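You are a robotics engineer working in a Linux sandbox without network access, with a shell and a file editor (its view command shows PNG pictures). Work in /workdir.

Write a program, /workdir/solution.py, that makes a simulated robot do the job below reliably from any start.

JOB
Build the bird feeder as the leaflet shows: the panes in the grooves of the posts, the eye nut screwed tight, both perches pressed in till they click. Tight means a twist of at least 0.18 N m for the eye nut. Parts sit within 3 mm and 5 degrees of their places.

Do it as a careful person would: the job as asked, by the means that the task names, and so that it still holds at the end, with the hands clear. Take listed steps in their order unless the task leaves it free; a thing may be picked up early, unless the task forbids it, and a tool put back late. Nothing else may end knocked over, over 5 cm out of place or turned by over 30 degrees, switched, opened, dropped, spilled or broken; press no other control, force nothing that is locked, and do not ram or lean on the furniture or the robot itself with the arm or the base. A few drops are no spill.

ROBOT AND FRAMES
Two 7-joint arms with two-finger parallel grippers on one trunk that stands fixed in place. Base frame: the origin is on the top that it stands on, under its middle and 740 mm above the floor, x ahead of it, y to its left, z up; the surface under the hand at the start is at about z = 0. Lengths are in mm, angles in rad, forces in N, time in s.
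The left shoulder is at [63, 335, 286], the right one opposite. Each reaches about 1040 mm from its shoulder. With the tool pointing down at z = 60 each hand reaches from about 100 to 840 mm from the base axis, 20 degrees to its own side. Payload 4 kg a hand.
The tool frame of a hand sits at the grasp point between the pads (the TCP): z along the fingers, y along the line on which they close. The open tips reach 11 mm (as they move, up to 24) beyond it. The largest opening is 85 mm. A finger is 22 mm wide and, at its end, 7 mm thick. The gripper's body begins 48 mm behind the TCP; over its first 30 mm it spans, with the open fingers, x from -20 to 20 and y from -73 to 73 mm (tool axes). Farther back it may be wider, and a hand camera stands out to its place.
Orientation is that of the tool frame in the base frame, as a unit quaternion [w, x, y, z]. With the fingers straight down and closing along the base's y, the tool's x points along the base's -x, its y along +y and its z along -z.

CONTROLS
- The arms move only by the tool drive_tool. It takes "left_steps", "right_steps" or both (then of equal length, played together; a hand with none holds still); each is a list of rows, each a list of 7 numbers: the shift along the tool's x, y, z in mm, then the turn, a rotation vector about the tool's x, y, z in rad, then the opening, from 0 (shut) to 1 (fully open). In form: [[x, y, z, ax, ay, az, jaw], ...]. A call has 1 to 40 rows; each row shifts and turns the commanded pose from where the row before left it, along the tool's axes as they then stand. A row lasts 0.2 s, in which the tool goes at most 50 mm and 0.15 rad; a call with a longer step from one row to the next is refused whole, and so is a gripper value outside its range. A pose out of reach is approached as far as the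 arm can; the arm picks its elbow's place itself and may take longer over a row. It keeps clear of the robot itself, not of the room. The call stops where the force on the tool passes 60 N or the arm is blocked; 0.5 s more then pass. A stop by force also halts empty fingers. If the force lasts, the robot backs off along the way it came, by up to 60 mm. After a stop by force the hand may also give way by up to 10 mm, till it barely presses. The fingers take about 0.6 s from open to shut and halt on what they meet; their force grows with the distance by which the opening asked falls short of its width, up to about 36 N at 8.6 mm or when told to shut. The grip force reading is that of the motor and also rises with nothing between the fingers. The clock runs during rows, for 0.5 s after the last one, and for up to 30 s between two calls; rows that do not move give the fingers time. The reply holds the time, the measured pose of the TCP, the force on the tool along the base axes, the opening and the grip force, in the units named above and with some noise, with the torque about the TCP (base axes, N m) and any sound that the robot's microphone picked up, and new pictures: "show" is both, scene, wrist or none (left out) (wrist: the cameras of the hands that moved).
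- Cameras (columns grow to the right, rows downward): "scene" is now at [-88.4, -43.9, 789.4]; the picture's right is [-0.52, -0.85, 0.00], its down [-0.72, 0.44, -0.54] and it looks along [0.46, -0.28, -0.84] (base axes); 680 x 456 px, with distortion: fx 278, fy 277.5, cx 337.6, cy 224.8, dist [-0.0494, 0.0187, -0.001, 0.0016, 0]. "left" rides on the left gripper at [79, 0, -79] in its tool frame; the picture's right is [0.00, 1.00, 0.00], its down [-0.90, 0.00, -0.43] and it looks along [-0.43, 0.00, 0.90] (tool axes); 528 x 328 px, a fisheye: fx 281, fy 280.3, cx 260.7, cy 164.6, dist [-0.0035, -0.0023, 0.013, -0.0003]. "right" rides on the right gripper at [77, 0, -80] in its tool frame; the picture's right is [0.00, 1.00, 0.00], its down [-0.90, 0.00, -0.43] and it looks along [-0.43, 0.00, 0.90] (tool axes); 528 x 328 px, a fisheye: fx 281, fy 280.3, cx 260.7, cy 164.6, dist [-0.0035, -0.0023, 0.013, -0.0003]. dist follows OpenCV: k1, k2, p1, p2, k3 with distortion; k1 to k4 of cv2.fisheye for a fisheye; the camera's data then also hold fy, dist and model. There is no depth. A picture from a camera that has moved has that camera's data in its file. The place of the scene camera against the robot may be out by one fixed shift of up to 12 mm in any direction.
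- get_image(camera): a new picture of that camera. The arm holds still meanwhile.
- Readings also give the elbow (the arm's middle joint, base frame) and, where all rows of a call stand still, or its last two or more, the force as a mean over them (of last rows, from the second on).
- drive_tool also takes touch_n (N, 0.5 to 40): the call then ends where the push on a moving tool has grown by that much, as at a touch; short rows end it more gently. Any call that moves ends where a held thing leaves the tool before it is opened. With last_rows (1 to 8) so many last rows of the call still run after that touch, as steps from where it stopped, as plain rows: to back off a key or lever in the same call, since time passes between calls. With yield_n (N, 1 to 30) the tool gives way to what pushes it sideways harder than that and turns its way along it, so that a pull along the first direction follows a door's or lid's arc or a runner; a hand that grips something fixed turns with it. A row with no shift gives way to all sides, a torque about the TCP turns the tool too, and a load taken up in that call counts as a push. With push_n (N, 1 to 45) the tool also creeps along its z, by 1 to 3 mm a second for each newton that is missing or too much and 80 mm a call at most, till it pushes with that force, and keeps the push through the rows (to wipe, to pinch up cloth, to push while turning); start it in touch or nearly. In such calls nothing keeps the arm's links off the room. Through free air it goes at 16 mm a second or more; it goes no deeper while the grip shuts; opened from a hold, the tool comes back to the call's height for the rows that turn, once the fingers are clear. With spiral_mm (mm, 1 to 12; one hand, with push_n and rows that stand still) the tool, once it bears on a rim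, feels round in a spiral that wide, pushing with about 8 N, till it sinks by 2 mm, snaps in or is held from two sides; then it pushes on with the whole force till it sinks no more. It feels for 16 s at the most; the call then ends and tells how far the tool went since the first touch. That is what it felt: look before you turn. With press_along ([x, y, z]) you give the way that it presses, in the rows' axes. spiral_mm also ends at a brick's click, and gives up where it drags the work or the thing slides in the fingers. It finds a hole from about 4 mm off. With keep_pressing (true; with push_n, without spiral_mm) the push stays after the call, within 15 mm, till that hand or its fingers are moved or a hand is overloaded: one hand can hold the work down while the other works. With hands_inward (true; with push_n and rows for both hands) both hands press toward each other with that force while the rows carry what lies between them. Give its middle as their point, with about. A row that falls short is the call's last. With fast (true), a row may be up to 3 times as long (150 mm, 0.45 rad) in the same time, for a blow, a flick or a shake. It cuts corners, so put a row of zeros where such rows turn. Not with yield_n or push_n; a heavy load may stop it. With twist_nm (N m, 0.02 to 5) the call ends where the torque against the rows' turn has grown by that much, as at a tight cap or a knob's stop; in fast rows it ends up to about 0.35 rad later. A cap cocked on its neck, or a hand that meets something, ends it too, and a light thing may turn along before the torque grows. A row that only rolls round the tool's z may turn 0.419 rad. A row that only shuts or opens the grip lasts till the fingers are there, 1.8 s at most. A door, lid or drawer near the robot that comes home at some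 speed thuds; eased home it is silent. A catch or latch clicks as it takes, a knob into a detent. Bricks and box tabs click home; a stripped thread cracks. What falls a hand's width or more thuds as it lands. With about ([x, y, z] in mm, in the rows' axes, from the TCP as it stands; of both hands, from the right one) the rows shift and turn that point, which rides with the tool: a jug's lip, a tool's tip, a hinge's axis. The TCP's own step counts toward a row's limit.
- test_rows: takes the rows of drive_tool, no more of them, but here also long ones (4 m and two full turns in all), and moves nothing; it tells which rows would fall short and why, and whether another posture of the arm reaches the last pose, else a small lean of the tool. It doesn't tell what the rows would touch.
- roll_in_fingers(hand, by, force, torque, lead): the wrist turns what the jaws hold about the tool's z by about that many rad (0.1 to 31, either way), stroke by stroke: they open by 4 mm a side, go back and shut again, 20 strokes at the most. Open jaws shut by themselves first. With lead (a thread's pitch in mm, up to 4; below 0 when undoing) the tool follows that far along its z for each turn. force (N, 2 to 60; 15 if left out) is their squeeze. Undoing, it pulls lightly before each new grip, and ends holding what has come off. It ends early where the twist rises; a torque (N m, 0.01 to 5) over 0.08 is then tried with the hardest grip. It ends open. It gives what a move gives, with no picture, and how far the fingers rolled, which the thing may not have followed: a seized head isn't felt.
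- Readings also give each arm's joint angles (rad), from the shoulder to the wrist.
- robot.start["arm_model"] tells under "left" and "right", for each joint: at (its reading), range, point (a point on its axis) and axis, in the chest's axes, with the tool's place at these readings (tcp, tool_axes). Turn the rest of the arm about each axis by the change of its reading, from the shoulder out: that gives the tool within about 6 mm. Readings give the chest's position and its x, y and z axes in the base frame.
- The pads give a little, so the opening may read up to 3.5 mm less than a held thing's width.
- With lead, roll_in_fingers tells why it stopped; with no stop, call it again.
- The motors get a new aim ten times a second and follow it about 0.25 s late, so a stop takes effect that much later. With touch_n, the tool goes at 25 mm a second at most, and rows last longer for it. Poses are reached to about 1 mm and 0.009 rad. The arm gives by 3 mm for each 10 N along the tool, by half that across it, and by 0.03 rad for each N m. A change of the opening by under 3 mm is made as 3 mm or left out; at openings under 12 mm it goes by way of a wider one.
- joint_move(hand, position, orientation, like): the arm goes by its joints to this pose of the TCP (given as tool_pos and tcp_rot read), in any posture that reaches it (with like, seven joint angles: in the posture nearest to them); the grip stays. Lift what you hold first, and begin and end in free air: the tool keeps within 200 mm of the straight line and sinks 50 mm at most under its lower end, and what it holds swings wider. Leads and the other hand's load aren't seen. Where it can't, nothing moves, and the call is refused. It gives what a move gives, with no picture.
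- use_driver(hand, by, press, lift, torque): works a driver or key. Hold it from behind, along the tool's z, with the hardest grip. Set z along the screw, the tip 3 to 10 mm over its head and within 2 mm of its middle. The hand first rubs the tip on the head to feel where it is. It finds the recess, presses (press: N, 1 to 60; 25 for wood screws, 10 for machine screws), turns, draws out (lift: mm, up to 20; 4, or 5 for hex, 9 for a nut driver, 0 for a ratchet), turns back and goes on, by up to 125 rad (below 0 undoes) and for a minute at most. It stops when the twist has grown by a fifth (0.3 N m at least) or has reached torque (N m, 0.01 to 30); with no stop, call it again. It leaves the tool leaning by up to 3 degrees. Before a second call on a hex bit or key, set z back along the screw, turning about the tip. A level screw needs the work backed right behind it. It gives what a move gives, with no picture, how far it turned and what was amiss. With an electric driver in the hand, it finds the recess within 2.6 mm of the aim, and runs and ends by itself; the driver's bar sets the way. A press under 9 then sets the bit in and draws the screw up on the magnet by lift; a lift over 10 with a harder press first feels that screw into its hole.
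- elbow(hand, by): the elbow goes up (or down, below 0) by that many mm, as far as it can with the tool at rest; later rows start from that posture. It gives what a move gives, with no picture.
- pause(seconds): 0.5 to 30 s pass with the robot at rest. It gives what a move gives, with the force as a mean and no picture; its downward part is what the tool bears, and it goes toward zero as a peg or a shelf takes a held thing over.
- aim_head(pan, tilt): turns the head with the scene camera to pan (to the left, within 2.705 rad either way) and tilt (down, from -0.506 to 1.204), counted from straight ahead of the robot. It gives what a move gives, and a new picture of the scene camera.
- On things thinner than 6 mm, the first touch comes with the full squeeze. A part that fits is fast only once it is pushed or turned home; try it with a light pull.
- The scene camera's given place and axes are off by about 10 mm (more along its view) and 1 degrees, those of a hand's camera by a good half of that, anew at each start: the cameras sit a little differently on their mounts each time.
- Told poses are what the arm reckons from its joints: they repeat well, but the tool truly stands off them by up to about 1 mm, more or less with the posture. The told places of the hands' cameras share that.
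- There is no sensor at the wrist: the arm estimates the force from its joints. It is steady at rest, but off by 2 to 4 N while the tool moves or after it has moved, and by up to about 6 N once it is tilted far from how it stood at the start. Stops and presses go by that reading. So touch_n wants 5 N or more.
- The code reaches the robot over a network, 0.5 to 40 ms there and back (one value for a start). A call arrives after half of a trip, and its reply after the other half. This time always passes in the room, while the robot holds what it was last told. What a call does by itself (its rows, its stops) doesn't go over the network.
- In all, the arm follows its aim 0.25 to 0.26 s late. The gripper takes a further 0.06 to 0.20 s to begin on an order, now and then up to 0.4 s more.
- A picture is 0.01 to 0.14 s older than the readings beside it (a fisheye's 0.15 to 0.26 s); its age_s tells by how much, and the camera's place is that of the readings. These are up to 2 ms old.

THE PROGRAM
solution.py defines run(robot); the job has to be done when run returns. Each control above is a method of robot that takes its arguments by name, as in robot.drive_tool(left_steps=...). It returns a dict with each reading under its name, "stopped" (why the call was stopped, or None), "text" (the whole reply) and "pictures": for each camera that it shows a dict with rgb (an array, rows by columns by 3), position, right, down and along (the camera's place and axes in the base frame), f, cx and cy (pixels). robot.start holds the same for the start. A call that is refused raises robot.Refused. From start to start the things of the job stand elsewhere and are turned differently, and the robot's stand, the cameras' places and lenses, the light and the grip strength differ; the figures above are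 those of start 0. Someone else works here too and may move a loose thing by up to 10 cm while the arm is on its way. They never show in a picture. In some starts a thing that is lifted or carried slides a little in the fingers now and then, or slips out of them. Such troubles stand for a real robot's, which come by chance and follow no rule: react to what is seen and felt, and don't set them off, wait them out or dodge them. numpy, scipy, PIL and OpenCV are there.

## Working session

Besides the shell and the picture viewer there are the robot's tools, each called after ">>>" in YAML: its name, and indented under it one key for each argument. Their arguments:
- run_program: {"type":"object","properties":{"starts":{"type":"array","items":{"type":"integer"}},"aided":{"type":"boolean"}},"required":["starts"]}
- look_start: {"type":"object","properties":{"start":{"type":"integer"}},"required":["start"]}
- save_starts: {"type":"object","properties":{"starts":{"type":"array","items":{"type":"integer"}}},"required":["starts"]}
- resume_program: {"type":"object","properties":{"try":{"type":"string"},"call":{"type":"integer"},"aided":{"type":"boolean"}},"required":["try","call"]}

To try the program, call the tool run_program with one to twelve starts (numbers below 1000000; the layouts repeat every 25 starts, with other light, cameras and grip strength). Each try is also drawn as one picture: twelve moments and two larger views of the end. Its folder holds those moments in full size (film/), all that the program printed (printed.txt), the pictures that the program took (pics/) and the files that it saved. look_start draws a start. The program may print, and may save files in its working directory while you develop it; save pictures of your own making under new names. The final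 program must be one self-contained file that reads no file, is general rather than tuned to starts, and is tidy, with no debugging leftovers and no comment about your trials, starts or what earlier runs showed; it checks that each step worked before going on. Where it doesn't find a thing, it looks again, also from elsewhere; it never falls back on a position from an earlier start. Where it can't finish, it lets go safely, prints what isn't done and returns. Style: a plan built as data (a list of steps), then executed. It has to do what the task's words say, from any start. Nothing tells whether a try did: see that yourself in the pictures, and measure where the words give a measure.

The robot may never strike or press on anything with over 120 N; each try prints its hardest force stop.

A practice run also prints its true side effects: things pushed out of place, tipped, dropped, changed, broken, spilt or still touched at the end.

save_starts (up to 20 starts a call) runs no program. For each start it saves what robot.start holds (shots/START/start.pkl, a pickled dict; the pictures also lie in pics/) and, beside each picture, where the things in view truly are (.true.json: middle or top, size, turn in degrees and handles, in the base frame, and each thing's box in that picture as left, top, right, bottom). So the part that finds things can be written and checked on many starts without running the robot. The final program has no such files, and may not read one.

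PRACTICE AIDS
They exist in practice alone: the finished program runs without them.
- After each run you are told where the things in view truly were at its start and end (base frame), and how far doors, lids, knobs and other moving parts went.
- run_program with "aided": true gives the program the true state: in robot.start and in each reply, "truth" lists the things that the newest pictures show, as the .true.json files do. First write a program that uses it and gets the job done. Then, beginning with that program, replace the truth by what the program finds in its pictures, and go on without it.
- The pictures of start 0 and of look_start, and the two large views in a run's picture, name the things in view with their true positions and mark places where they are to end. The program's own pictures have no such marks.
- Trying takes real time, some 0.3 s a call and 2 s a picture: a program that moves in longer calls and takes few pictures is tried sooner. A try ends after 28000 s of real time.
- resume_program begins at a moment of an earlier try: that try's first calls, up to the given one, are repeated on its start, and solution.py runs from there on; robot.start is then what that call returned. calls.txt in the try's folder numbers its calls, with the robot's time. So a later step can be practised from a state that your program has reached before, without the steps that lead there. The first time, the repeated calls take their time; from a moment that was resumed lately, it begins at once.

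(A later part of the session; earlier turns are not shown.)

```bash
cd /workdir; ls; wc -l src/*; cat build.py; cat src/10_geometry.py src/20_parts.py src/25_kinds.py
```

```text
a0.py
ba0.py
ba1.py
build.py
c1.py
c2.py
c3.py
cal0.pkl
colours.pkl
delta0_L.npy
delta0_R.npy
dev.py
devstate.py
devtail.py
dims.py
drops.pkl
drops2.pkl
drops_nut.pkl
dropsim.py
ds2.py
e1.py
e2.py
e3.py
e4.py
ed.py
geo.py
lay.py
lg.sh
lg2.sh
lib0.py
m2.py
m3.py
m4.py
m4_cone.pkl
m4_nut.pkl
m4_pane.pkl
m4_paneA.pkl
m4_perch.pkl
m4_post.pkl
m4_roof.pkl
m5.py
m6.out
m6.py
m6_cone.pkl
m6_nut.pkl
m6_pane.pkl
m6_perch.pkl
m6_post.pkl
m6_roof.pkl
m7.py
mock.py
mont.py
mounts12.pkl
old
pics
rd.py
runs
shots
solution.py
sq.sh
src
st.sh
start0
t1.py
t10.py
t11.py
t12.py
t13.py
t14.py
t15.py
t16.py
t17.py
t18.py
t19.py
t2.py
t20.py
t21.py
t22.py
t23.py
t24.py
t25.py
t26.py
t27.py
t3.py
t4.py
t5.py
t6.py
t7.py
t8.py
t9.py
tr.py
tt.py
v
vv.py
why.py
x1.py
x2.py
x3.py
x4.py
x5.py
x5a.py
x6.py
x7.py
x7b.py
x8.py
   232 src/10_geometry.py
   191 src/20_parts.py
   139 src/25_kinds.py
   283 src/30_vision.py
   159 src/35_search.py
   180 src/40_arm.py
   220 src/50_bench.py
   289 src/55_looking.py
   492 src/60_handling.py
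   175 src/70_steps.py
    47 src/80_plan.py
  2407 total
import sys,glob,pickle,re
# usage: build.py [last|- [statefile|- [extra.py]]]   |  build.py final
s=''.join(open(f).read() for f in sorted(glob.glob('/workdir/src/[1-8]*.py')))
a=sys.argv[1:]
if a[:1]!=['final']:
    s+=open('/workdir/devtail.py').read().replace('DEVSTATE',open('/workdir/devstate.py').read())
    s+='LAST = %s\n'%(a[0] if a and a[0]!='-' else None)
    st=None
    if len(a)>1 and a[1]!='-':
        st=pickle.load(open(a[1],'rb'))['state']; print('resume at call',st['calls']); st=pickle.dumps(st)
    s+='STATE = %r\n'%st
    for f in a[2:]: s+=open(f).read()
else:
    s=re.sub(r'(?m)^ *note\(.*\)\n','',s)
    assert 'note(' not in s
compile(s,'solution.py','exec')
open('/workdir/solution.py','w').write(s)
"""Builds the bird feeder of the leaflet, guided by the hand cameras and by touch.

Lengths are in mm. A pose is a 4 x 4 matrix; angles given to helpers are in degrees.
"""
import itertools
from copy import copy
from dataclasses import dataclass, replace

import cv2
import numpy as np
from scipy.optimize import least_squares
from scipy.spatial import ConvexHull, cKDTree
from scipy.spatial.transform import Rotation


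# ---------------------------------------------------------------- poses

def shift(x=0.0, y=0.0, z=0.0):
    pose = np.eye(4)
    pose[:3, 3] = x, y, z
    return pose


def turn(axis, degrees):
    pose = np.eye(4)
    pose[:3, :3] = Rotation.from_euler(axis, degrees, degrees=True).as_matrix()
    return pose


def twist(step):
    """The pose of a shift (mm) and a rotation vector (rad)."""
    pose = shift(*step[:3])
    pose[:3, :3] = cv2.Rodrigues(np.array(step[3:6], float))[0]
    return pose


def untwist(pose):
    return np.r_[pose[:3, 3], Rotation.from_matrix(pose[:3, :3]).as_rotvec()]


def inv(pose):
    out = np.eye(4)
    out[:3, :3] = pose[:3, :3].T
    out[:3, 3] = -pose[:3, 3] @ pose[:3, :3]
    return out


def apply(pose, points):
    return np.asarray(points, float) @ pose[:3, :3].T + pose[:3, 3]


def unit(vectors):
    return vectors / (np.linalg.norm(vectors, axis=-1, keepdims=True) + 1e-12)


def wrap(degrees, period=360.0):
    return (degrees + period / 2) % period - period / 2


def heading(vector):
    return np.degrees(np.arctan2(vector[1], vector[0]))


def angle_between(a, b):
    return np.degrees(np.arccos(np.clip(unit(a) @ unit(b), -1, 1)))


def swing(a, b, degrees=None):
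    """The turn from one direction towards another: all the way, or by so much."""
    axis = unit(np.cross(a, b + (1e-6, 0, 0)))
    return twist(np.r_[0, 0, 0, axis * np.radians(angle_between(a, b) if degrees is None else degrees)])


def blend(a, b, share):
    """The pose part of the way from a to b: straight in place, even in turn."""
    pose = a @ twist(np.r_[0, 0, 0, share * untwist(inv(a) @ b)[3:]])
    pose[:3, 3] = a[:3, 3] + share * (b[:3, 3] - a[:3, 3])
    return pose


def raised(pose, by):
    return shift(z=by) @ pose


def levelled(pose):
    """The pose set flat on the table."""
    return shift(*pose[:2, 3]) @ turn("z", heading(pose[:3, 0]))


def some(rows, count):
    """So many of the rows, spread evenly."""
    return rows[np.unique(np.linspace(0, len(rows) - 1, count).astype(int))]


DOWN = turn("y", 180)
UP = np.array([0.0, 0.0, 1.0])
SIDES = (-1, 1)


# ---------------------------------------------------------------- shapes

def block(x, y, z):
    return np.array(list(itertools.product(x, y, z)), float)


def square(half, z):
    return np.array([(half, half, z), (-half, half, z), (-half, -half, z), (half, -half, z)], float)


def circle(radius, z, count=16):
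    a = np.arange(count) * 2 * np.pi / count
    return np.c_[radius * np.cos(a), radius * np.sin(a), np.full(count, float(z))]


class Shape:
    """Convex solids, which hide and collide, and marks: points on lines that show in a picture.

    A mark with a radius lies on the middle line of a round bar and stands for one side of its outline.
    The skin is points on the solids, the core is points inside them.
    """

    def __init__(self, colours=(), spacing=3.0):
        self.colours, self.spacing = colours, spacing
        self.solids, self.balls = [], []
        self.skin, self.core = np.zeros((0, 3)), np.zeros((0, 3))
        self.low, self.high = np.zeros(3), np.zeros(3)
        self.marks = np.zeros((0, 9))

    def solid(self, *corners, skin=7.0):
        corners = np.vstack(corners)
        hull = ConvexHull(corners)
        _, first = np.unique(hull.equations.round(4), axis=0, return_index=True)
        self.solids.append(hull.equations[first])
        middle = (corners.min(0) + corners.max(0)) / 2
        self.balls.append((middle, np.linalg.norm(corners - middle, axis=1).max()))
        points = []
        for a, b, c in corners[hull.simplices]:
            n = int(max(map(np.linalg.norm, (a - b, b - c, c - a))) / skin) + 1
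            i, j = np.triu_indices(n + 1)
            points.append(a + np.outer(i, b - a) / n + np.outer(j - i, c - a) / n)
        points = np.vstack([corners] + points)
        _, first = np.unique(np.round(points / (0.8 * skin)), axis=0, return_index=True)
        self.skin = np.vstack([self.skin, corners, points[first]])
        self.core = np.vstack([self.core, middle + 0.7 * (points[first] - middle)])
        self.low, self.high = self.skin.min(0), self.skin.max(0)
        return self

    def _mark(self, points, tangents, radii, taper=0.0):
        for side in SIDES if np.any(radii) else (0,):
            label = self.marks[-1, 8] + 1 if len(self.marks) else 0
            ones = np.ones((len(points), 1))
            rows = np.c_[points, ones * tangents, side * radii * ones[:, 0], ones * (taper, label)]
            self.marks = np.vstack([self.marks, rows])
        return self

    def line(self, a, b, radius=0.0, taper=0.0):
        a, b = np.array(a, float), np.array(b, float)
        length = np.linalg.norm(b - a)
        n = int(np.clip(length / self.spacing + 0.3, 1, 12 + length / (3 * self.spacing)))
        margin = min(0.5, 1.2 / length)
        shares = margin + (1 - 2 * margin) * (np.arange(n) + 0.5) / n
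        return self._mark(a + np.outer(shares, b - a), unit(b - a), radius - taper * length * shares, taper)

    def loop(self, corners):
        for a, b in zip(corners, np.roll(corners, -1, axis=0)):
            self.line(a, b)
        return self

    def ring(self, radius, pose, thickness=0.0, count=24):
        points = circle(radius, 0, count)
        return self._mark(apply(pose, points), unit(np.cross(UP, points)) @ pose[:3, :3].T, thickness)

    def prism(self, low, high):
        """A solid between two outlines, with all its edges marked."""
        self.solid(low, high).loop(low).loop(high)
        for a, b in zip(low, high):
            self.line(a, b)
        return self

    def box(self, x, y, z):
        corners = block(x, y, z)
        return self.prism(corners[[0, 2, 6, 4]], corners[[1, 3, 7, 5]])

    def add(self, other, pose):
        """Takes in a shape that stands at a pose in this one's frame."""
        self.colours = list({*self.colours, *other.colours})
        self.skin, self.core = np.vstack([self.skin, apply(pose, other.skin)]), np.vstack([self.core, apply(pose, other.core)])
        self.low, self.high = self.skin.min(0), self.skin.max(0)
        self.solids += [planes @ inv(pose) for planes in other.solids]
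        self.balls += [(apply(pose, middle), radius) for middle, radius in other.balls]
        points, tangents, rest = np.split(other.marks, [3, 6], axis=1)
        labels = (0, 0, self.marks[:, 8].max(initial=-1) + 1)
        self.marks = np.vstack([self.marks, np.c_[apply(pose, points), tangents @ pose[:3, :3].T, rest + labels]])
        return self

    def distance(self, points, within=40.0):
        """How far the nearest of the points is from the solids; it never tells too much."""
        best = within
        for planes, (middle, radius) in zip(self.solids, self.balls):
            near = points[np.sum((points - middle) ** 2, axis=1) < (radius + max(best, 0)) ** 2]
            if len(near):
                best = min(best, (near @ planes[:, :3].T + planes[:, 3]).max(1).min())
        return best

    def gap(self, other, pose, within=40.0):
        """The room between this shape and another one that stands at a pose in its frame."""
        for a, b, where in ((self, other, pose), (other, self, inv(pose))):
            points = apply(where, b.skin)
            points = points[np.all((points > a.low - abs(within)) & (points < a.high + abs(within)), axis=1)]
            if not len(points):
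                break
            within = a.distance(points, within)
        return within

    def cast(self, eye, ways, grow=0.0):
        """How far rays from the eye go till they meet the solids, grown by so much, and the face that they meet."""
        depth, face = np.full(len(ways), np.inf), np.zeros(len(ways), int)
        for number, (planes, (middle, radius)) in enumerate(zip(self.solids, self.balls)):
            along = ways @ (middle - eye)
            near = np.flatnonzero(np.sum((middle - eye) ** 2) - along ** 2 < (radius + 2 * abs(grow)) ** 2)
            if len(near):
                rate = ways[near] @ planes[:, :3].T
                rate[np.abs(rate) < 1e-9] = 1e-9
                cut = (grow - planes[:, :3] @ eye - planes[:, 3]) / rate
                entries = np.where(rate < 0, cut, 0)
                enter = entries.max(1)
                hit = (0 < enter) & (enter < np.where(rate > 0, cut, np.inf).min(1).clip(None, depth[near]))
                depth[near[hit]], face[near[hit]] = enter[hit], 100 * number + entries[hit].argmax(1)
        return depth, face

    def hides(self, eye, points, grow):
        return self.cast(eye, unit(points - eye), grow)[0] < np.linalg.norm(points - eye, axis=1)


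# ---------------------------------------------------------------- the kit

DECK, RAIL_TOP, WALL_TOP, ROD_TOP, ROD_RADIUS = 18.0, 33.0, 30.0, 201.0, 3.0
SOCKET_AT, SOCKET_HALF = 46.0, 6.0
NOTCH_AT, NOTCH_HALF, NOTCH_FLOOR, RAIL_AT, RAIL_OUT, WALL_OUT = 108.0, 5.3, 22.0, 70.0, 75.0, 83.0
POST_LENGTH, POST_HALF, TENON, TENON_HALF = 131.0, 8.95, 16.0, 5.7
GROOVE_HALF, GROOVE_DEPTH, SILL = 2.0, 4.0, 12.0
PANE_HALF, PANE_HEIGHT, PANE_THICK = 40.5, 100.0, 3.0
CONE_RADIUS, CONE_RIM, CONE_SKIRT, CONE_HEIGHT, NECK_RADIUS, BORE = 29.9, 3.0, 22.0, 40.0, 8.8, 4.2
ROOF_HALF, ROOF_RIM, ROOF_EAVE, RIM_OUT, RIM_IN = 82.0, 6.0, 12.0, 61.8, 57.5
KNOB_FOOT, KNOB_HALF, ROOF_HEIGHT = 46.0, 17.0, 68.0
NUT_RADIUS, NUT_BASE, NUT_NECK = 9.8, 8.2, 14.0
EYE_AT, EYE_RADIUS, EYE_WIRE, EYE_ACROSS = 25.1, 10.8, 2.6, 28.0
EYE = shift(z=EYE_AT) @ turn("x", 90)
PERCH_HALF, PERCH_RADIUS = 82.0, 5.0
BOARD_X, BOARD_Y, BOARD_TOP = 149.7, 134.6, 8.0
RACK_AT, RACK_HALF, RACK_LONG, RACK_TOP, RACK_PITCH = 105.0, 16.0, 119.8, 25.8, 65.0
SLOTS_NEAR, SLOTS_FAR, SLOTS_APART, SLOT_HALF, BAR_HALF, BAR_OUT, BAR_TOP = -100.0, 0.0, 62.0, 2.2, 35.0, 10.1, 23.8

# A colour is red and blue against green, as logarithms counted from those of the table, and their scatter.
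TABLE_WOOD, RED_WOOD, PALE_WOOD = (0.0, 0.0, 0.04), (0.155, 0.09, 0.075), (-0.14, 0.11, 0.05)
CREAM, GREEN, BRASS = (-0.27, 0.33, 0.04), (-0.71, 0.16, 0.12), (-0.09, -0.26, 0.12)
GLASS, GLASS_OVER_WOOD = (-0.38, 0.37, 0.1), (-0.09, 0.26, 0.06)
BURNT_OUT = (-1.0, 1.0, 0.04)       # stands for any pale thing in too much light


def floor_shape():
    """The rod stands on the origin; the rails run along x."""
    shape = Shape([RED_WOOD], 4.0)
    inner, outer = NOTCH_AT - NOTCH_HALF, NOTCH_AT + NOTCH_HALF
    shape.solid(block((-75, 75), (-65, 65), (0, DECK)), skin=12)
    shape.solid(circle(ROD_RADIUS, DECK, 8), circle(ROD_RADIUS, ROD_TOP, 8), skin=4)
    shape.line((0, 0, ROD_TOP - 20), (0, 0, ROD_TOP - 2), ROD_RADIUS)
    for side in SIDES:
        y = (side * (RAIL_AT - 5), side * (RAIL_AT + 5))
        shape.solid(block((-122, 122), y, (0, NOTCH_FLOOR)))
        shape.solid(block((side * 75, side * 83), (-65, 65), (0, WALL_TOP)))
        for x in ((-122, -outer), (-inner, inner), (outer, 122)):
            shape.solid(block(x, y, (NOTCH_FLOOR - 1, RAIL_TOP)))
            shape.loop(block(x, y, (RAIL_TOP,))[[0, 1, 3, 2]])
        for x in (75, 83):
            shape.line((side * x, -62, WALL_TOP), (side * x, 62, WALL_TOP))
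        for other in SIDES:
            shape.loop(square(SOCKET_HALF, DECK) + (side * SOCKET_AT, other * SOCKET_AT, 0))
    return shape


def post_shape():
    """The foot of the tenon is the origin; the grooves face +x and +y."""
    shape = Shape([RED_WOOD], 3.0)
    h, g, deep, sill = POST_HALF, GROOVE_HALF, POST_HALF - GROOVE_DEPTH, TENON + SILL
    shape.solid(square(h, TENON), square(h, POST_LENGTH)).solid(square(4, 0), square(TENON_HALF, 3), square(TENON_HALF, TENON + 1))
    outline = [(-h, -h), (h, -h), (h, -g), (deep, -g), (deep, g), (h, g),
               (h, h), (g, h), (g, deep), (-g, deep), (-g, h), (-h, h)]
    shape.loop(np.array([(x, y, POST_LENGTH) for x, y in outline])).loop(square(h, TENON)).loop(square(TENON_HALF, 3))
    for x, y in outline:
        if h in (abs(x), abs(y)):
            shape.line((x, y, TENON if abs(x) == abs(y) else sill), (x, y, POST_LENGTH))
    return shape.line((h, -g, sill), (h, g, sill)).line((-g, h, sill), (g, h, sill))


def pane_shape():
    """The middle of the lower edge is the origin; y is across the glass. The corners are cut off."""
    shape = Shape([GLASS, GLASS_OVER_WOOD, BURNT_OUT], 4.0)
    w, t = PANE_HALF, PANE_THICK / 2
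    ends = block((2 - w, w - 2), (-t, t), (0, PANE_HEIGHT))
    shape.solid(ends, block((-w, w), (-t, t), (3, PANE_HEIGHT - 3))).loop(ends[[0, 2, 6, 4]]).loop(ends[[1, 3, 7, 5]])
    for x, y in itertools.product(SIDES, SIDES):
        shape.line((x * w, y * t, 3), (x * w, y * t, PANE_HEIGHT - 3))
    return shape


def cone_shape():
    shape = Shape([GREEN], 2.5)
    shape.solid(circle(CONE_RADIUS, 0), circle(CONE_RADIUS, CONE_RIM), circle(NECK_RADIUS, CONE_SKIRT))
    shape.solid(circle(NECK_RADIUS, CONE_SKIRT - 1), circle(NECK_RADIUS, CONE_HEIGHT))
    shape.ring(CONE_RADIUS, shift(), count=48).ring(CONE_RADIUS, shift(z=CONE_RIM), count=48)
    shape.ring(NECK_RADIUS, shift(z=CONE_SKIRT)).ring(NECK_RADIUS - 0.5, shift(z=CONE_HEIGHT))
    shape.line((0, 0, CONE_RIM), (0, 0, CONE_SKIRT), CONE_RADIUS, (CONE_RADIUS - NECK_RADIUS) / (CONE_SKIRT - CONE_RIM))
    return shape.line((0, 0, CONE_SKIRT), (0, 0, CONE_HEIGHT), NECK_RADIUS).ring(BORE, shift(z=CONE_HEIGHT), count=16)


def roof_shape():
    """A rim under the eaves goes round the posts."""
    shape = Shape([GREEN], 5.0)
    under, eave, foot = square(ROOF_HALF, ROOF_RIM), square(ROOF_HALF, ROOF_EAVE), square(KNOB_HALF, KNOB_FOOT)
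    shape.solid(under, eave, foot).solid(square(RIM_OUT, 0), square(RIM_OUT, ROOF_RIM + 1), skin=12)
    shape.loop(under).loop(eave).loop(square(RIM_OUT, 0)).loop(square(RIM_IN, 0))
    shape.prism(foot, square(KNOB_HALF, ROOF_HEIGHT - 2)).ring(3.4, shift(z=ROOF_HEIGHT), count=12)
    for a, b in zip(eave, foot):
        shape.line(a, b)
    return shape


def nut_shape():
    """The eye stands in the plane of x and z."""
    shape = Shape([BRASS], 2.0)
    shape.solid(circle(NUT_RADIUS, 0), circle(NUT_RADIUS, NUT_BASE), circle(6, NUT_NECK))
    middles = apply(EYE, circle(EYE_RADIUS, 0, 8))
    for a, b in zip(middles, np.roll(middles, 1, axis=0)):
        bead = block((-1, 1), (-2.2, 2.2), (-1, 1))
        shape.solid(a + bead, b + bead)
    shape.ring(EYE_RADIUS, EYE, EYE_WIRE, 32).ring(NUT_RADIUS, shift()).ring(NUT_RADIUS, shift(z=NUT_BASE))
    return shape.line((0, 0, 0), (0, 0, NUT_BASE), NUT_RADIUS)


def board_shape(*colours):
    corners = block((-BOARD_X, BOARD_X), (-BOARD_Y, BOARD_Y), (0, BOARD_TOP))
    return Shape([CREAM, BURNT_OUT, *colours], 5.0).solid(corners, skin=18).loop(corners[[1, 3, 7, 5]])


def stand_on(shape, x, y, top):
    """Adds a block to a board, with the edges of its top marked."""
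    corners = block(x, y, (BOARD_TOP - 1, top))
    return shape.solid(corners).loop(corners[[1, 3, 7, 5]])


def rack_holes():
    return [(RACK_AT, RACK_PITCH * k) for k in (-1.5, -0.5, 0.5, 1.5)]


def pane_slots():
    return list(itertools.product((SLOTS_NEAR, SLOTS_FAR), (-SLOTS_APART, SLOTS_APART)))


def rack_shape():
    """The board with the rack of posts and the slots for the panes."""
    shape = stand_on(board_shape(PALE_WOOD), (RACK_AT - RACK_HALF, RACK_AT + RACK_HALF), (-RACK_LONG, RACK_LONG), RACK_TOP)
    for x, y in rack_holes():
        shape.loop(square(SOCKET_HALF, RACK_TOP) + (x, y, 0))
    for (x, y), side in itertools.product(pane_slots(), SIDES):
        stand_on(shape, (x + side * SLOT_HALF, x + side * BAR_OUT), (y - BAR_HALF, y + BAR_HALF), BAR_TOP)
    return shape


def perch_shape():
    """It lies along x, about the origin."""
    shape = Shape([PALE_WOOD, BURNT_OUT], 3.0)
    ends = [shift(x=side * PERCH_HALF) @ turn("y", 90) for side in SIDES]
    shape.solid(*(apply(end, circle(PERCH_RADIUS, 0, 12)) for end in ends), skin=5)
    for end in ends:
        shape.ring(PERCH_RADIUS, end, count=14)
    return shape.line((-PERCH_HALF, 0, 0), (PERCH_HALF, 0, 0), PERCH_RADIUS)


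def fingertip(gap):
    """How far the tips reach beyond the grasp point at this opening."""
    return np.sqrt(57.2 ** 2 - (gap / 2 - 4.9) ** 2) - 32.4


def hand_shape(gap):
    """The gripper with its camera and the wrist, in the tool frame."""
    shape = Shape()
    half, tip = gap / 2, fingertip(gap)
    knuckle = (62 + 0.3 * gap - 0.0027 * gap ** 2, -64 - 0.27 * gap)
    for s in SIDES:
        shape.solid(block((-11, 11), (s * half, s * (half + 7)), (tip - 38, tip)), skin=4)
        shape.solid(block((-8, 8), (s * (half + 6), s * (half + 13.5)), (tip - 42, tip - 7)), skin=4)
        heel = [(half + 1, tip - 39), (half + 27, tip - 42), (half + 32, tip - 47)]
        shape.solid([(x, s * y, z) for x in (-14, 14) for y, z in
                     heel + [knuckle, (knuckle[0] - 4, knuckle[1] - 7), (34, -93), (8, -76)]])
        shape.solid([(x, s * y, z) for x in (-20, 20) for y, z in
                     [(half + 1, tip - 41), (half + 15, tip - 43), (20, -80), (7, -76)]])
    shape.solid(block((-20, 20), (-25, 25), (-48,)), block((-20, 20), (-42, 42), (-80, -102)))
    shape.solid(circle(39, -100, 12), circle(47, -190, 12), circle(47, -340, 12), skin=11)
    shape.solid([(x, y, z) for y in (-16, 16) for x, z in ((68, -94), (90, -83), (99, -104), (77, -115))])
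    shape.solid([(x, y, z) for y in (-7, 7) for x, z in ((36, -118), (36, -126), (72, -103), (74, -110))])
    shape.solid(block((35, 74), (-47, 47), (-140, -167)), skin=10)
    return shape.solid(block((-62, -36), (-20, 20), (-83, -118)), skin=10)


FLOOR, POST, PANE = floor_shape(), post_shape(), pane_shape()
CONE, ROOF, NUT, PERCH = cone_shape(), roof_shape(), nut_shape(), perch_shape()
RACK, BOARD = rack_shape(), board_shape()

TABLE_EDGE = 725.0

# Room that is kept for the leaflet on its stand, and for the basket and the tray beside it.
FURNITURE = Shape([CREAM, GLASS, TABLE_WOOD])
FURNITURE.solid(block((120, 185), (-540, 20), (0, 275)), block((358,), (-540, 20), (0,)), skin=25)
FURNITURE.solid(block((120, 415), (-845, -657), (0, 100)), skin=25).solid(block((130, 425), (250, 380), (0, 48)), skin=25)
HANDS = {}


def hand(gap):
    gap = int(np.clip(round(gap / 2) * 2, 0, 86))
    if gap not in HANDS:
        HANDS[gap] = hand_shape(gap)
    return HANDS[gap]


# ---------------------------------------------------------------- how each part is held and where it belongs

def spins(count, axis="z"):
    return [turn(axis, 360 * k / count) for k in range(count)]


def upended(height):
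    return shift(z=height) @ turn("y", 180)


@dataclass(eq=False)
class Grip:
    pose: np.ndarray        # of the tool, on the part
    width: float            # between the pads
    opening: float          # of the fingers on their way in and out
    feel: bool = False      # the fingertips go down till they touch what the part lies on


def hold(place, yaw=0.0, lean=0.0, reach=0.0):
    """The tool's pose on a part. It leans towards its camera, and the place lies so far beyond the TCP."""
    return shift(*place) @ turn("z", yaw) @ turn("y", -lean) @ DOWN @ shift(z=-reach)


def reach_for(width, depth, slant):
    """The reach at which slanting fingers end so far under a place."""
    slant = np.radians(slant)
    return fingertip(width) - (depth - 11 * abs(np.sin(slant))) / np.cos(slant)


def by_corner(width, depth, slant):
    """The shift of the tool that puts the lower corners of slanting pads on a place, ending so far under it."""
    sine, cosine = abs(np.sin(np.radians(slant))), np.cos(np.radians(slant))
    aside = max(11 - depth / (sine + cosine), 0) * np.clip(slant / 19, -1, 1)
    return shift(aside, 0, (depth - (11 - abs(aside)) * sine) / cosine - fingertip(width))


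def lying_grips(heights, yaws, leans, width, opening, depth, feel=False, dip=0.0):
    """Grips for a part that lies on its side with its head dipping by so much, with the camera either way."""
    return [Grip(hold((0, 0, z), yaw, side * lean) @ by_corner(width, depth, side * (90 - lean + dip)), width, opening, feel)
            for lean, side, z, yaw in itertools.product(leans, SIDES, heights, yaws)]


def rim_grips(*ways):
    """Grips on the faces of a pane, each given as the lean and the x and z at which the fingertips end."""
    return [Grip(hold((side * x, 0, z), 0, side * lean, fingertip(PANE_THICK)), PANE_THICK, 16)
            for lean, x, z in ways for side in SIDES]


def bar_grips(leans, places, depths):
    """Grips across a perch."""
    return [Grip(hold((x, 0, 0), lean=lean) @ by_corner(2 * PERCH_RADIUS, depth, -lean), 2 * PERCH_RADIUS, 20)
            for lean, x, depth in itertools.product(leans, places, depths)]


@dataclass(eq=False)
class Kind:
    name: str
    shape: Shape
    turns: list             # turns that leave it as it was
    round_about: tuple = (0, 0, 0)  # the axis about which no turn of it shows
    twins: list = ()        # turns that leave it nearly as it was
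    lies: list = ()         # ways in which it can come to rest, the best first
    topples: float = 50.0   # from how far off the best of them it falls into it
    grips: list = ()        # the best first; a thing with none is not lifted
    spare_grips: list = ()  # these only serve to stand it up again
    handles: list = ()      # places by which it can be dragged
    seats: list = ()        # poses in the floor's frame
    seat_turns: list = ()   # if given, it is set in only in these of its turns
    play: tuple = (2.5, 2.5, 2.5, 4, 4, 4)  # how far off a seat it may be, along and about its own axes
    entry: float = 0.0      # how far above its seat it begins to engage
    gropes: tuple = (0, 0)  # if a spiral would drag the work, it is tried so far aside instead
    slides: float = 0.0     # from how far above its seat it slides home by itself
    slender: bool = False   # the hand's own camera does not show well enough how it is held
    hands: tuple = ("right", "left")


QUARTERS, UPRIGHT, PRONE = (180, 270, 0, 90), np.eye(4), turn("x", 90)
ROOF_AT, ROOF_TOP, NUT_AT = 127.0, 195.0, 197.0

FLOORS = Kind("floor", FLOOR, spins(2))
RACKS = Kind("board with the rack", RACK, spins(1), twins=spins(2)[1:])
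BOARDS = Kind("plain board", BOARD, spins(2))
CONES = Kind(
    "seed cone", CONE, spins(24), round_about=(0, 0, 1), lies=[UPRIGHT, turn("x", 118), turn("x", 118)],
    grips=[Grip(hold((0, 0, 39.5), lean=45, reach=12), 2 * NECK_RADIUS, 34)],
    spare_grips=[Grip(hold((0, 0, 39.5), lean=lean, reach=12), 2 * NECK_RADIUS, 34) for lean in (0, -35)]
    + lying_grips([33], [0], (100, 85, 115, 70), 2 * NECK_RADIUS, 28, 7, dip=29)
    + lying_grips([CONE_RIM / 2], [0], (105, 90, 120, 75, 140, 160), 2 * CONE_RADIUS, 72, 12, dip=29),
    handles=[(0, 0, 25)],
    seats=[shift(z=DECK)], play=(2.5, 2.5, 2.5, 4, 4, 180), entry=ROD_TOP - DECK, slides=120)
POSTS = Kind(
    "post", POST, spins(1), twins=spins(4)[1:] + [upended(POST_LENGTH) @ spin for spin in spins(4)],
    lies=[PRONE, PRONE, UPRIGHT],
    grips=[Grip(hold((0, 0, 123), yaw), 2 * POST_HALF, 34) for yaw in QUARTERS]
    + lying_grips((121, 104, 84), QUARTERS, (45, 60, 75, 90), 2 * POST_HALF, 28, 6.5),
    spare_grips=lying_grips((64, 44, 24), QUARTERS, (90, 65, 115, 45, 135), 2 * POST_HALF, 28, 6.5)
    + lying_grips((121, 96, 74), QUARTERS, (115, 135), 2 * POST_HALF, 28, 6.5)
    + lying_grips((24,), QUARTERS, (160,), 2 * POST_HALF, 28, 12)
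    + lying_grips((70, 95, 45, 121, 24), [yaw for yaw in range(0, 360, 22) if 10 < yaw % 90 < 80], (90, 60, 120),
                  2 * POST_HALF, 30, 2),
    handles=[(0, 0, z) for z in (65, 25, 105)],
    seats=[spin @ shift(-SOCKET_AT, -SOCKET_AT, DECK - TENON) for spin in spins(4)], entry=TENON,
    slender=True, hands=("right",))
PANES = Kind(
    "pane", PANE, spins(2) + [upended(PANE_HEIGHT) @ spin for spin in spins(2)], lies=[PRONE, PRONE, UPRIGHT],
    grips=[Grip(hold((x, 0, 110)), PANE_THICK, 22) for x in (-22, 22)]
    + rim_grips((0, 0, 86), (30, -20, 84), (30, 10, 86), (55, -22, 84))
    + lying_grips((80, 62), [90], (60, 75, 90), 2 * PANE_HALF, 85, 0.5, feel=True),
    spare_grips=lying_grips((50, 70, 85), [90], (90, 70, 110), 2 * PANE_HALF, 85, 0.5, feel=True)
    + rim_grips(*itertools.product((90, 55, 125), [-26], (50, 82))),
    handles=[(x, 0, z) for x in (0, -28, 28) for z in (50, 12, 88)],
    seats=[spin @ shift(0, -SOCKET_AT, DECK + SILL) for spin in spins(4)], seat_turns=spins(2),
    entry=POST_LENGTH - TENON - SILL, gropes=(0, 0.6), slides=65, slender=True, hands=("right",))
ROOFS = Kind(
    "roof", ROOF, spins(4), lies=[UPRIGHT, UPRIGHT, turn("x", 140)],
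    grips=[Grip(hold((0, 0, 72)), 2 * KNOB_HALF, 52)],
    spare_grips=[Grip(hold((0, 0, 57), lean=lean, reach=reach_for(2 * KNOB_HALF, 9, lean)), 2 * KNOB_HALF, 52) for lean in (25, -25)]
    + [Grip(shift(x, ROOF_HALF - 14, 12) @ turn("x", 80) @ turn("z", yaw) @ shift(z=-fingertip(13)), 13, 30)
       for x in (0, 35, -35) for yaw in (0, 180)],
    handles=circle(70, 10, 4), seats=[shift(z=ROOF_AT)], seat_turns=spins(2), entry=ROD_TOP - ROOF_AT)
NUTS = Kind(
    "eye nut", NUT, spins(2), lies=[UPRIGHT, turn("x", 105), turn("y", 82)], topples=12.0,
    grips=[Grip(hold((0, 0, 40)), 2 * EYE_WIRE, 38)],
    spare_grips=lying_grips([EYE_AT + 4], [0], (45, 60, 82), 2 * EYE_WIRE, 20, 9, dip=-8)
    + lying_grips([EYE_AT], [90], (65, 55, 75), EYE_ACROSS, 37, 2.5, feel=True, dip=14)
    + lying_grips([NUT_BASE / 2], [90], (104, 76, 132, 58, 150), 2 * NUT_RADIUS, 29, 6, dip=14)
    + lying_grips([NUT_BASE / 2], range(0, 180, 15), (104, 76, 132, 58, 150), 2 * NUT_RADIUS, 27, 3, dip=14),
    handles=[(x, 0, EYE_AT + 1) for x in (0, -4, 4, -9, 9)],
    seats=[shift(z=NUT_AT) @ turn("z", 120)], seat_turns=spins(1), play=(2.5, 2.5, 7, 6, 6, 180),
    entry=ROD_TOP - NUT_AT, gropes=(1.5, 0.4))
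PERCHES = Kind(
    "perch", PERCH, [a @ b for a in spins(2) for b in spins(24, "x")], round_about=(1, 0, 0), lies=[UPRIGHT],
    grips=bar_grips((0, -42, -55, 42, 55, -30, 30), (0, 15, -15, 30, -30), (7, 3)),
    spare_grips=bar_grips((0, 25, -25, 50, -50, 75, -75), (50, -50, 72, -72), (3,)),
    handles=[(x, 0, 0) for x in (0, -40, 40, -70, 70)],
    seats=[spin @ shift(NOTCH_AT, 0, NOTCH_FLOOR + PERCH_RADIUS) @ turn("z", 90) for spin in spins(2)],
    play=(2.0, 3.5, 3.5, 180, 4, 4), entry=11.0, slides=6.0, hands=("left", "right"))
```

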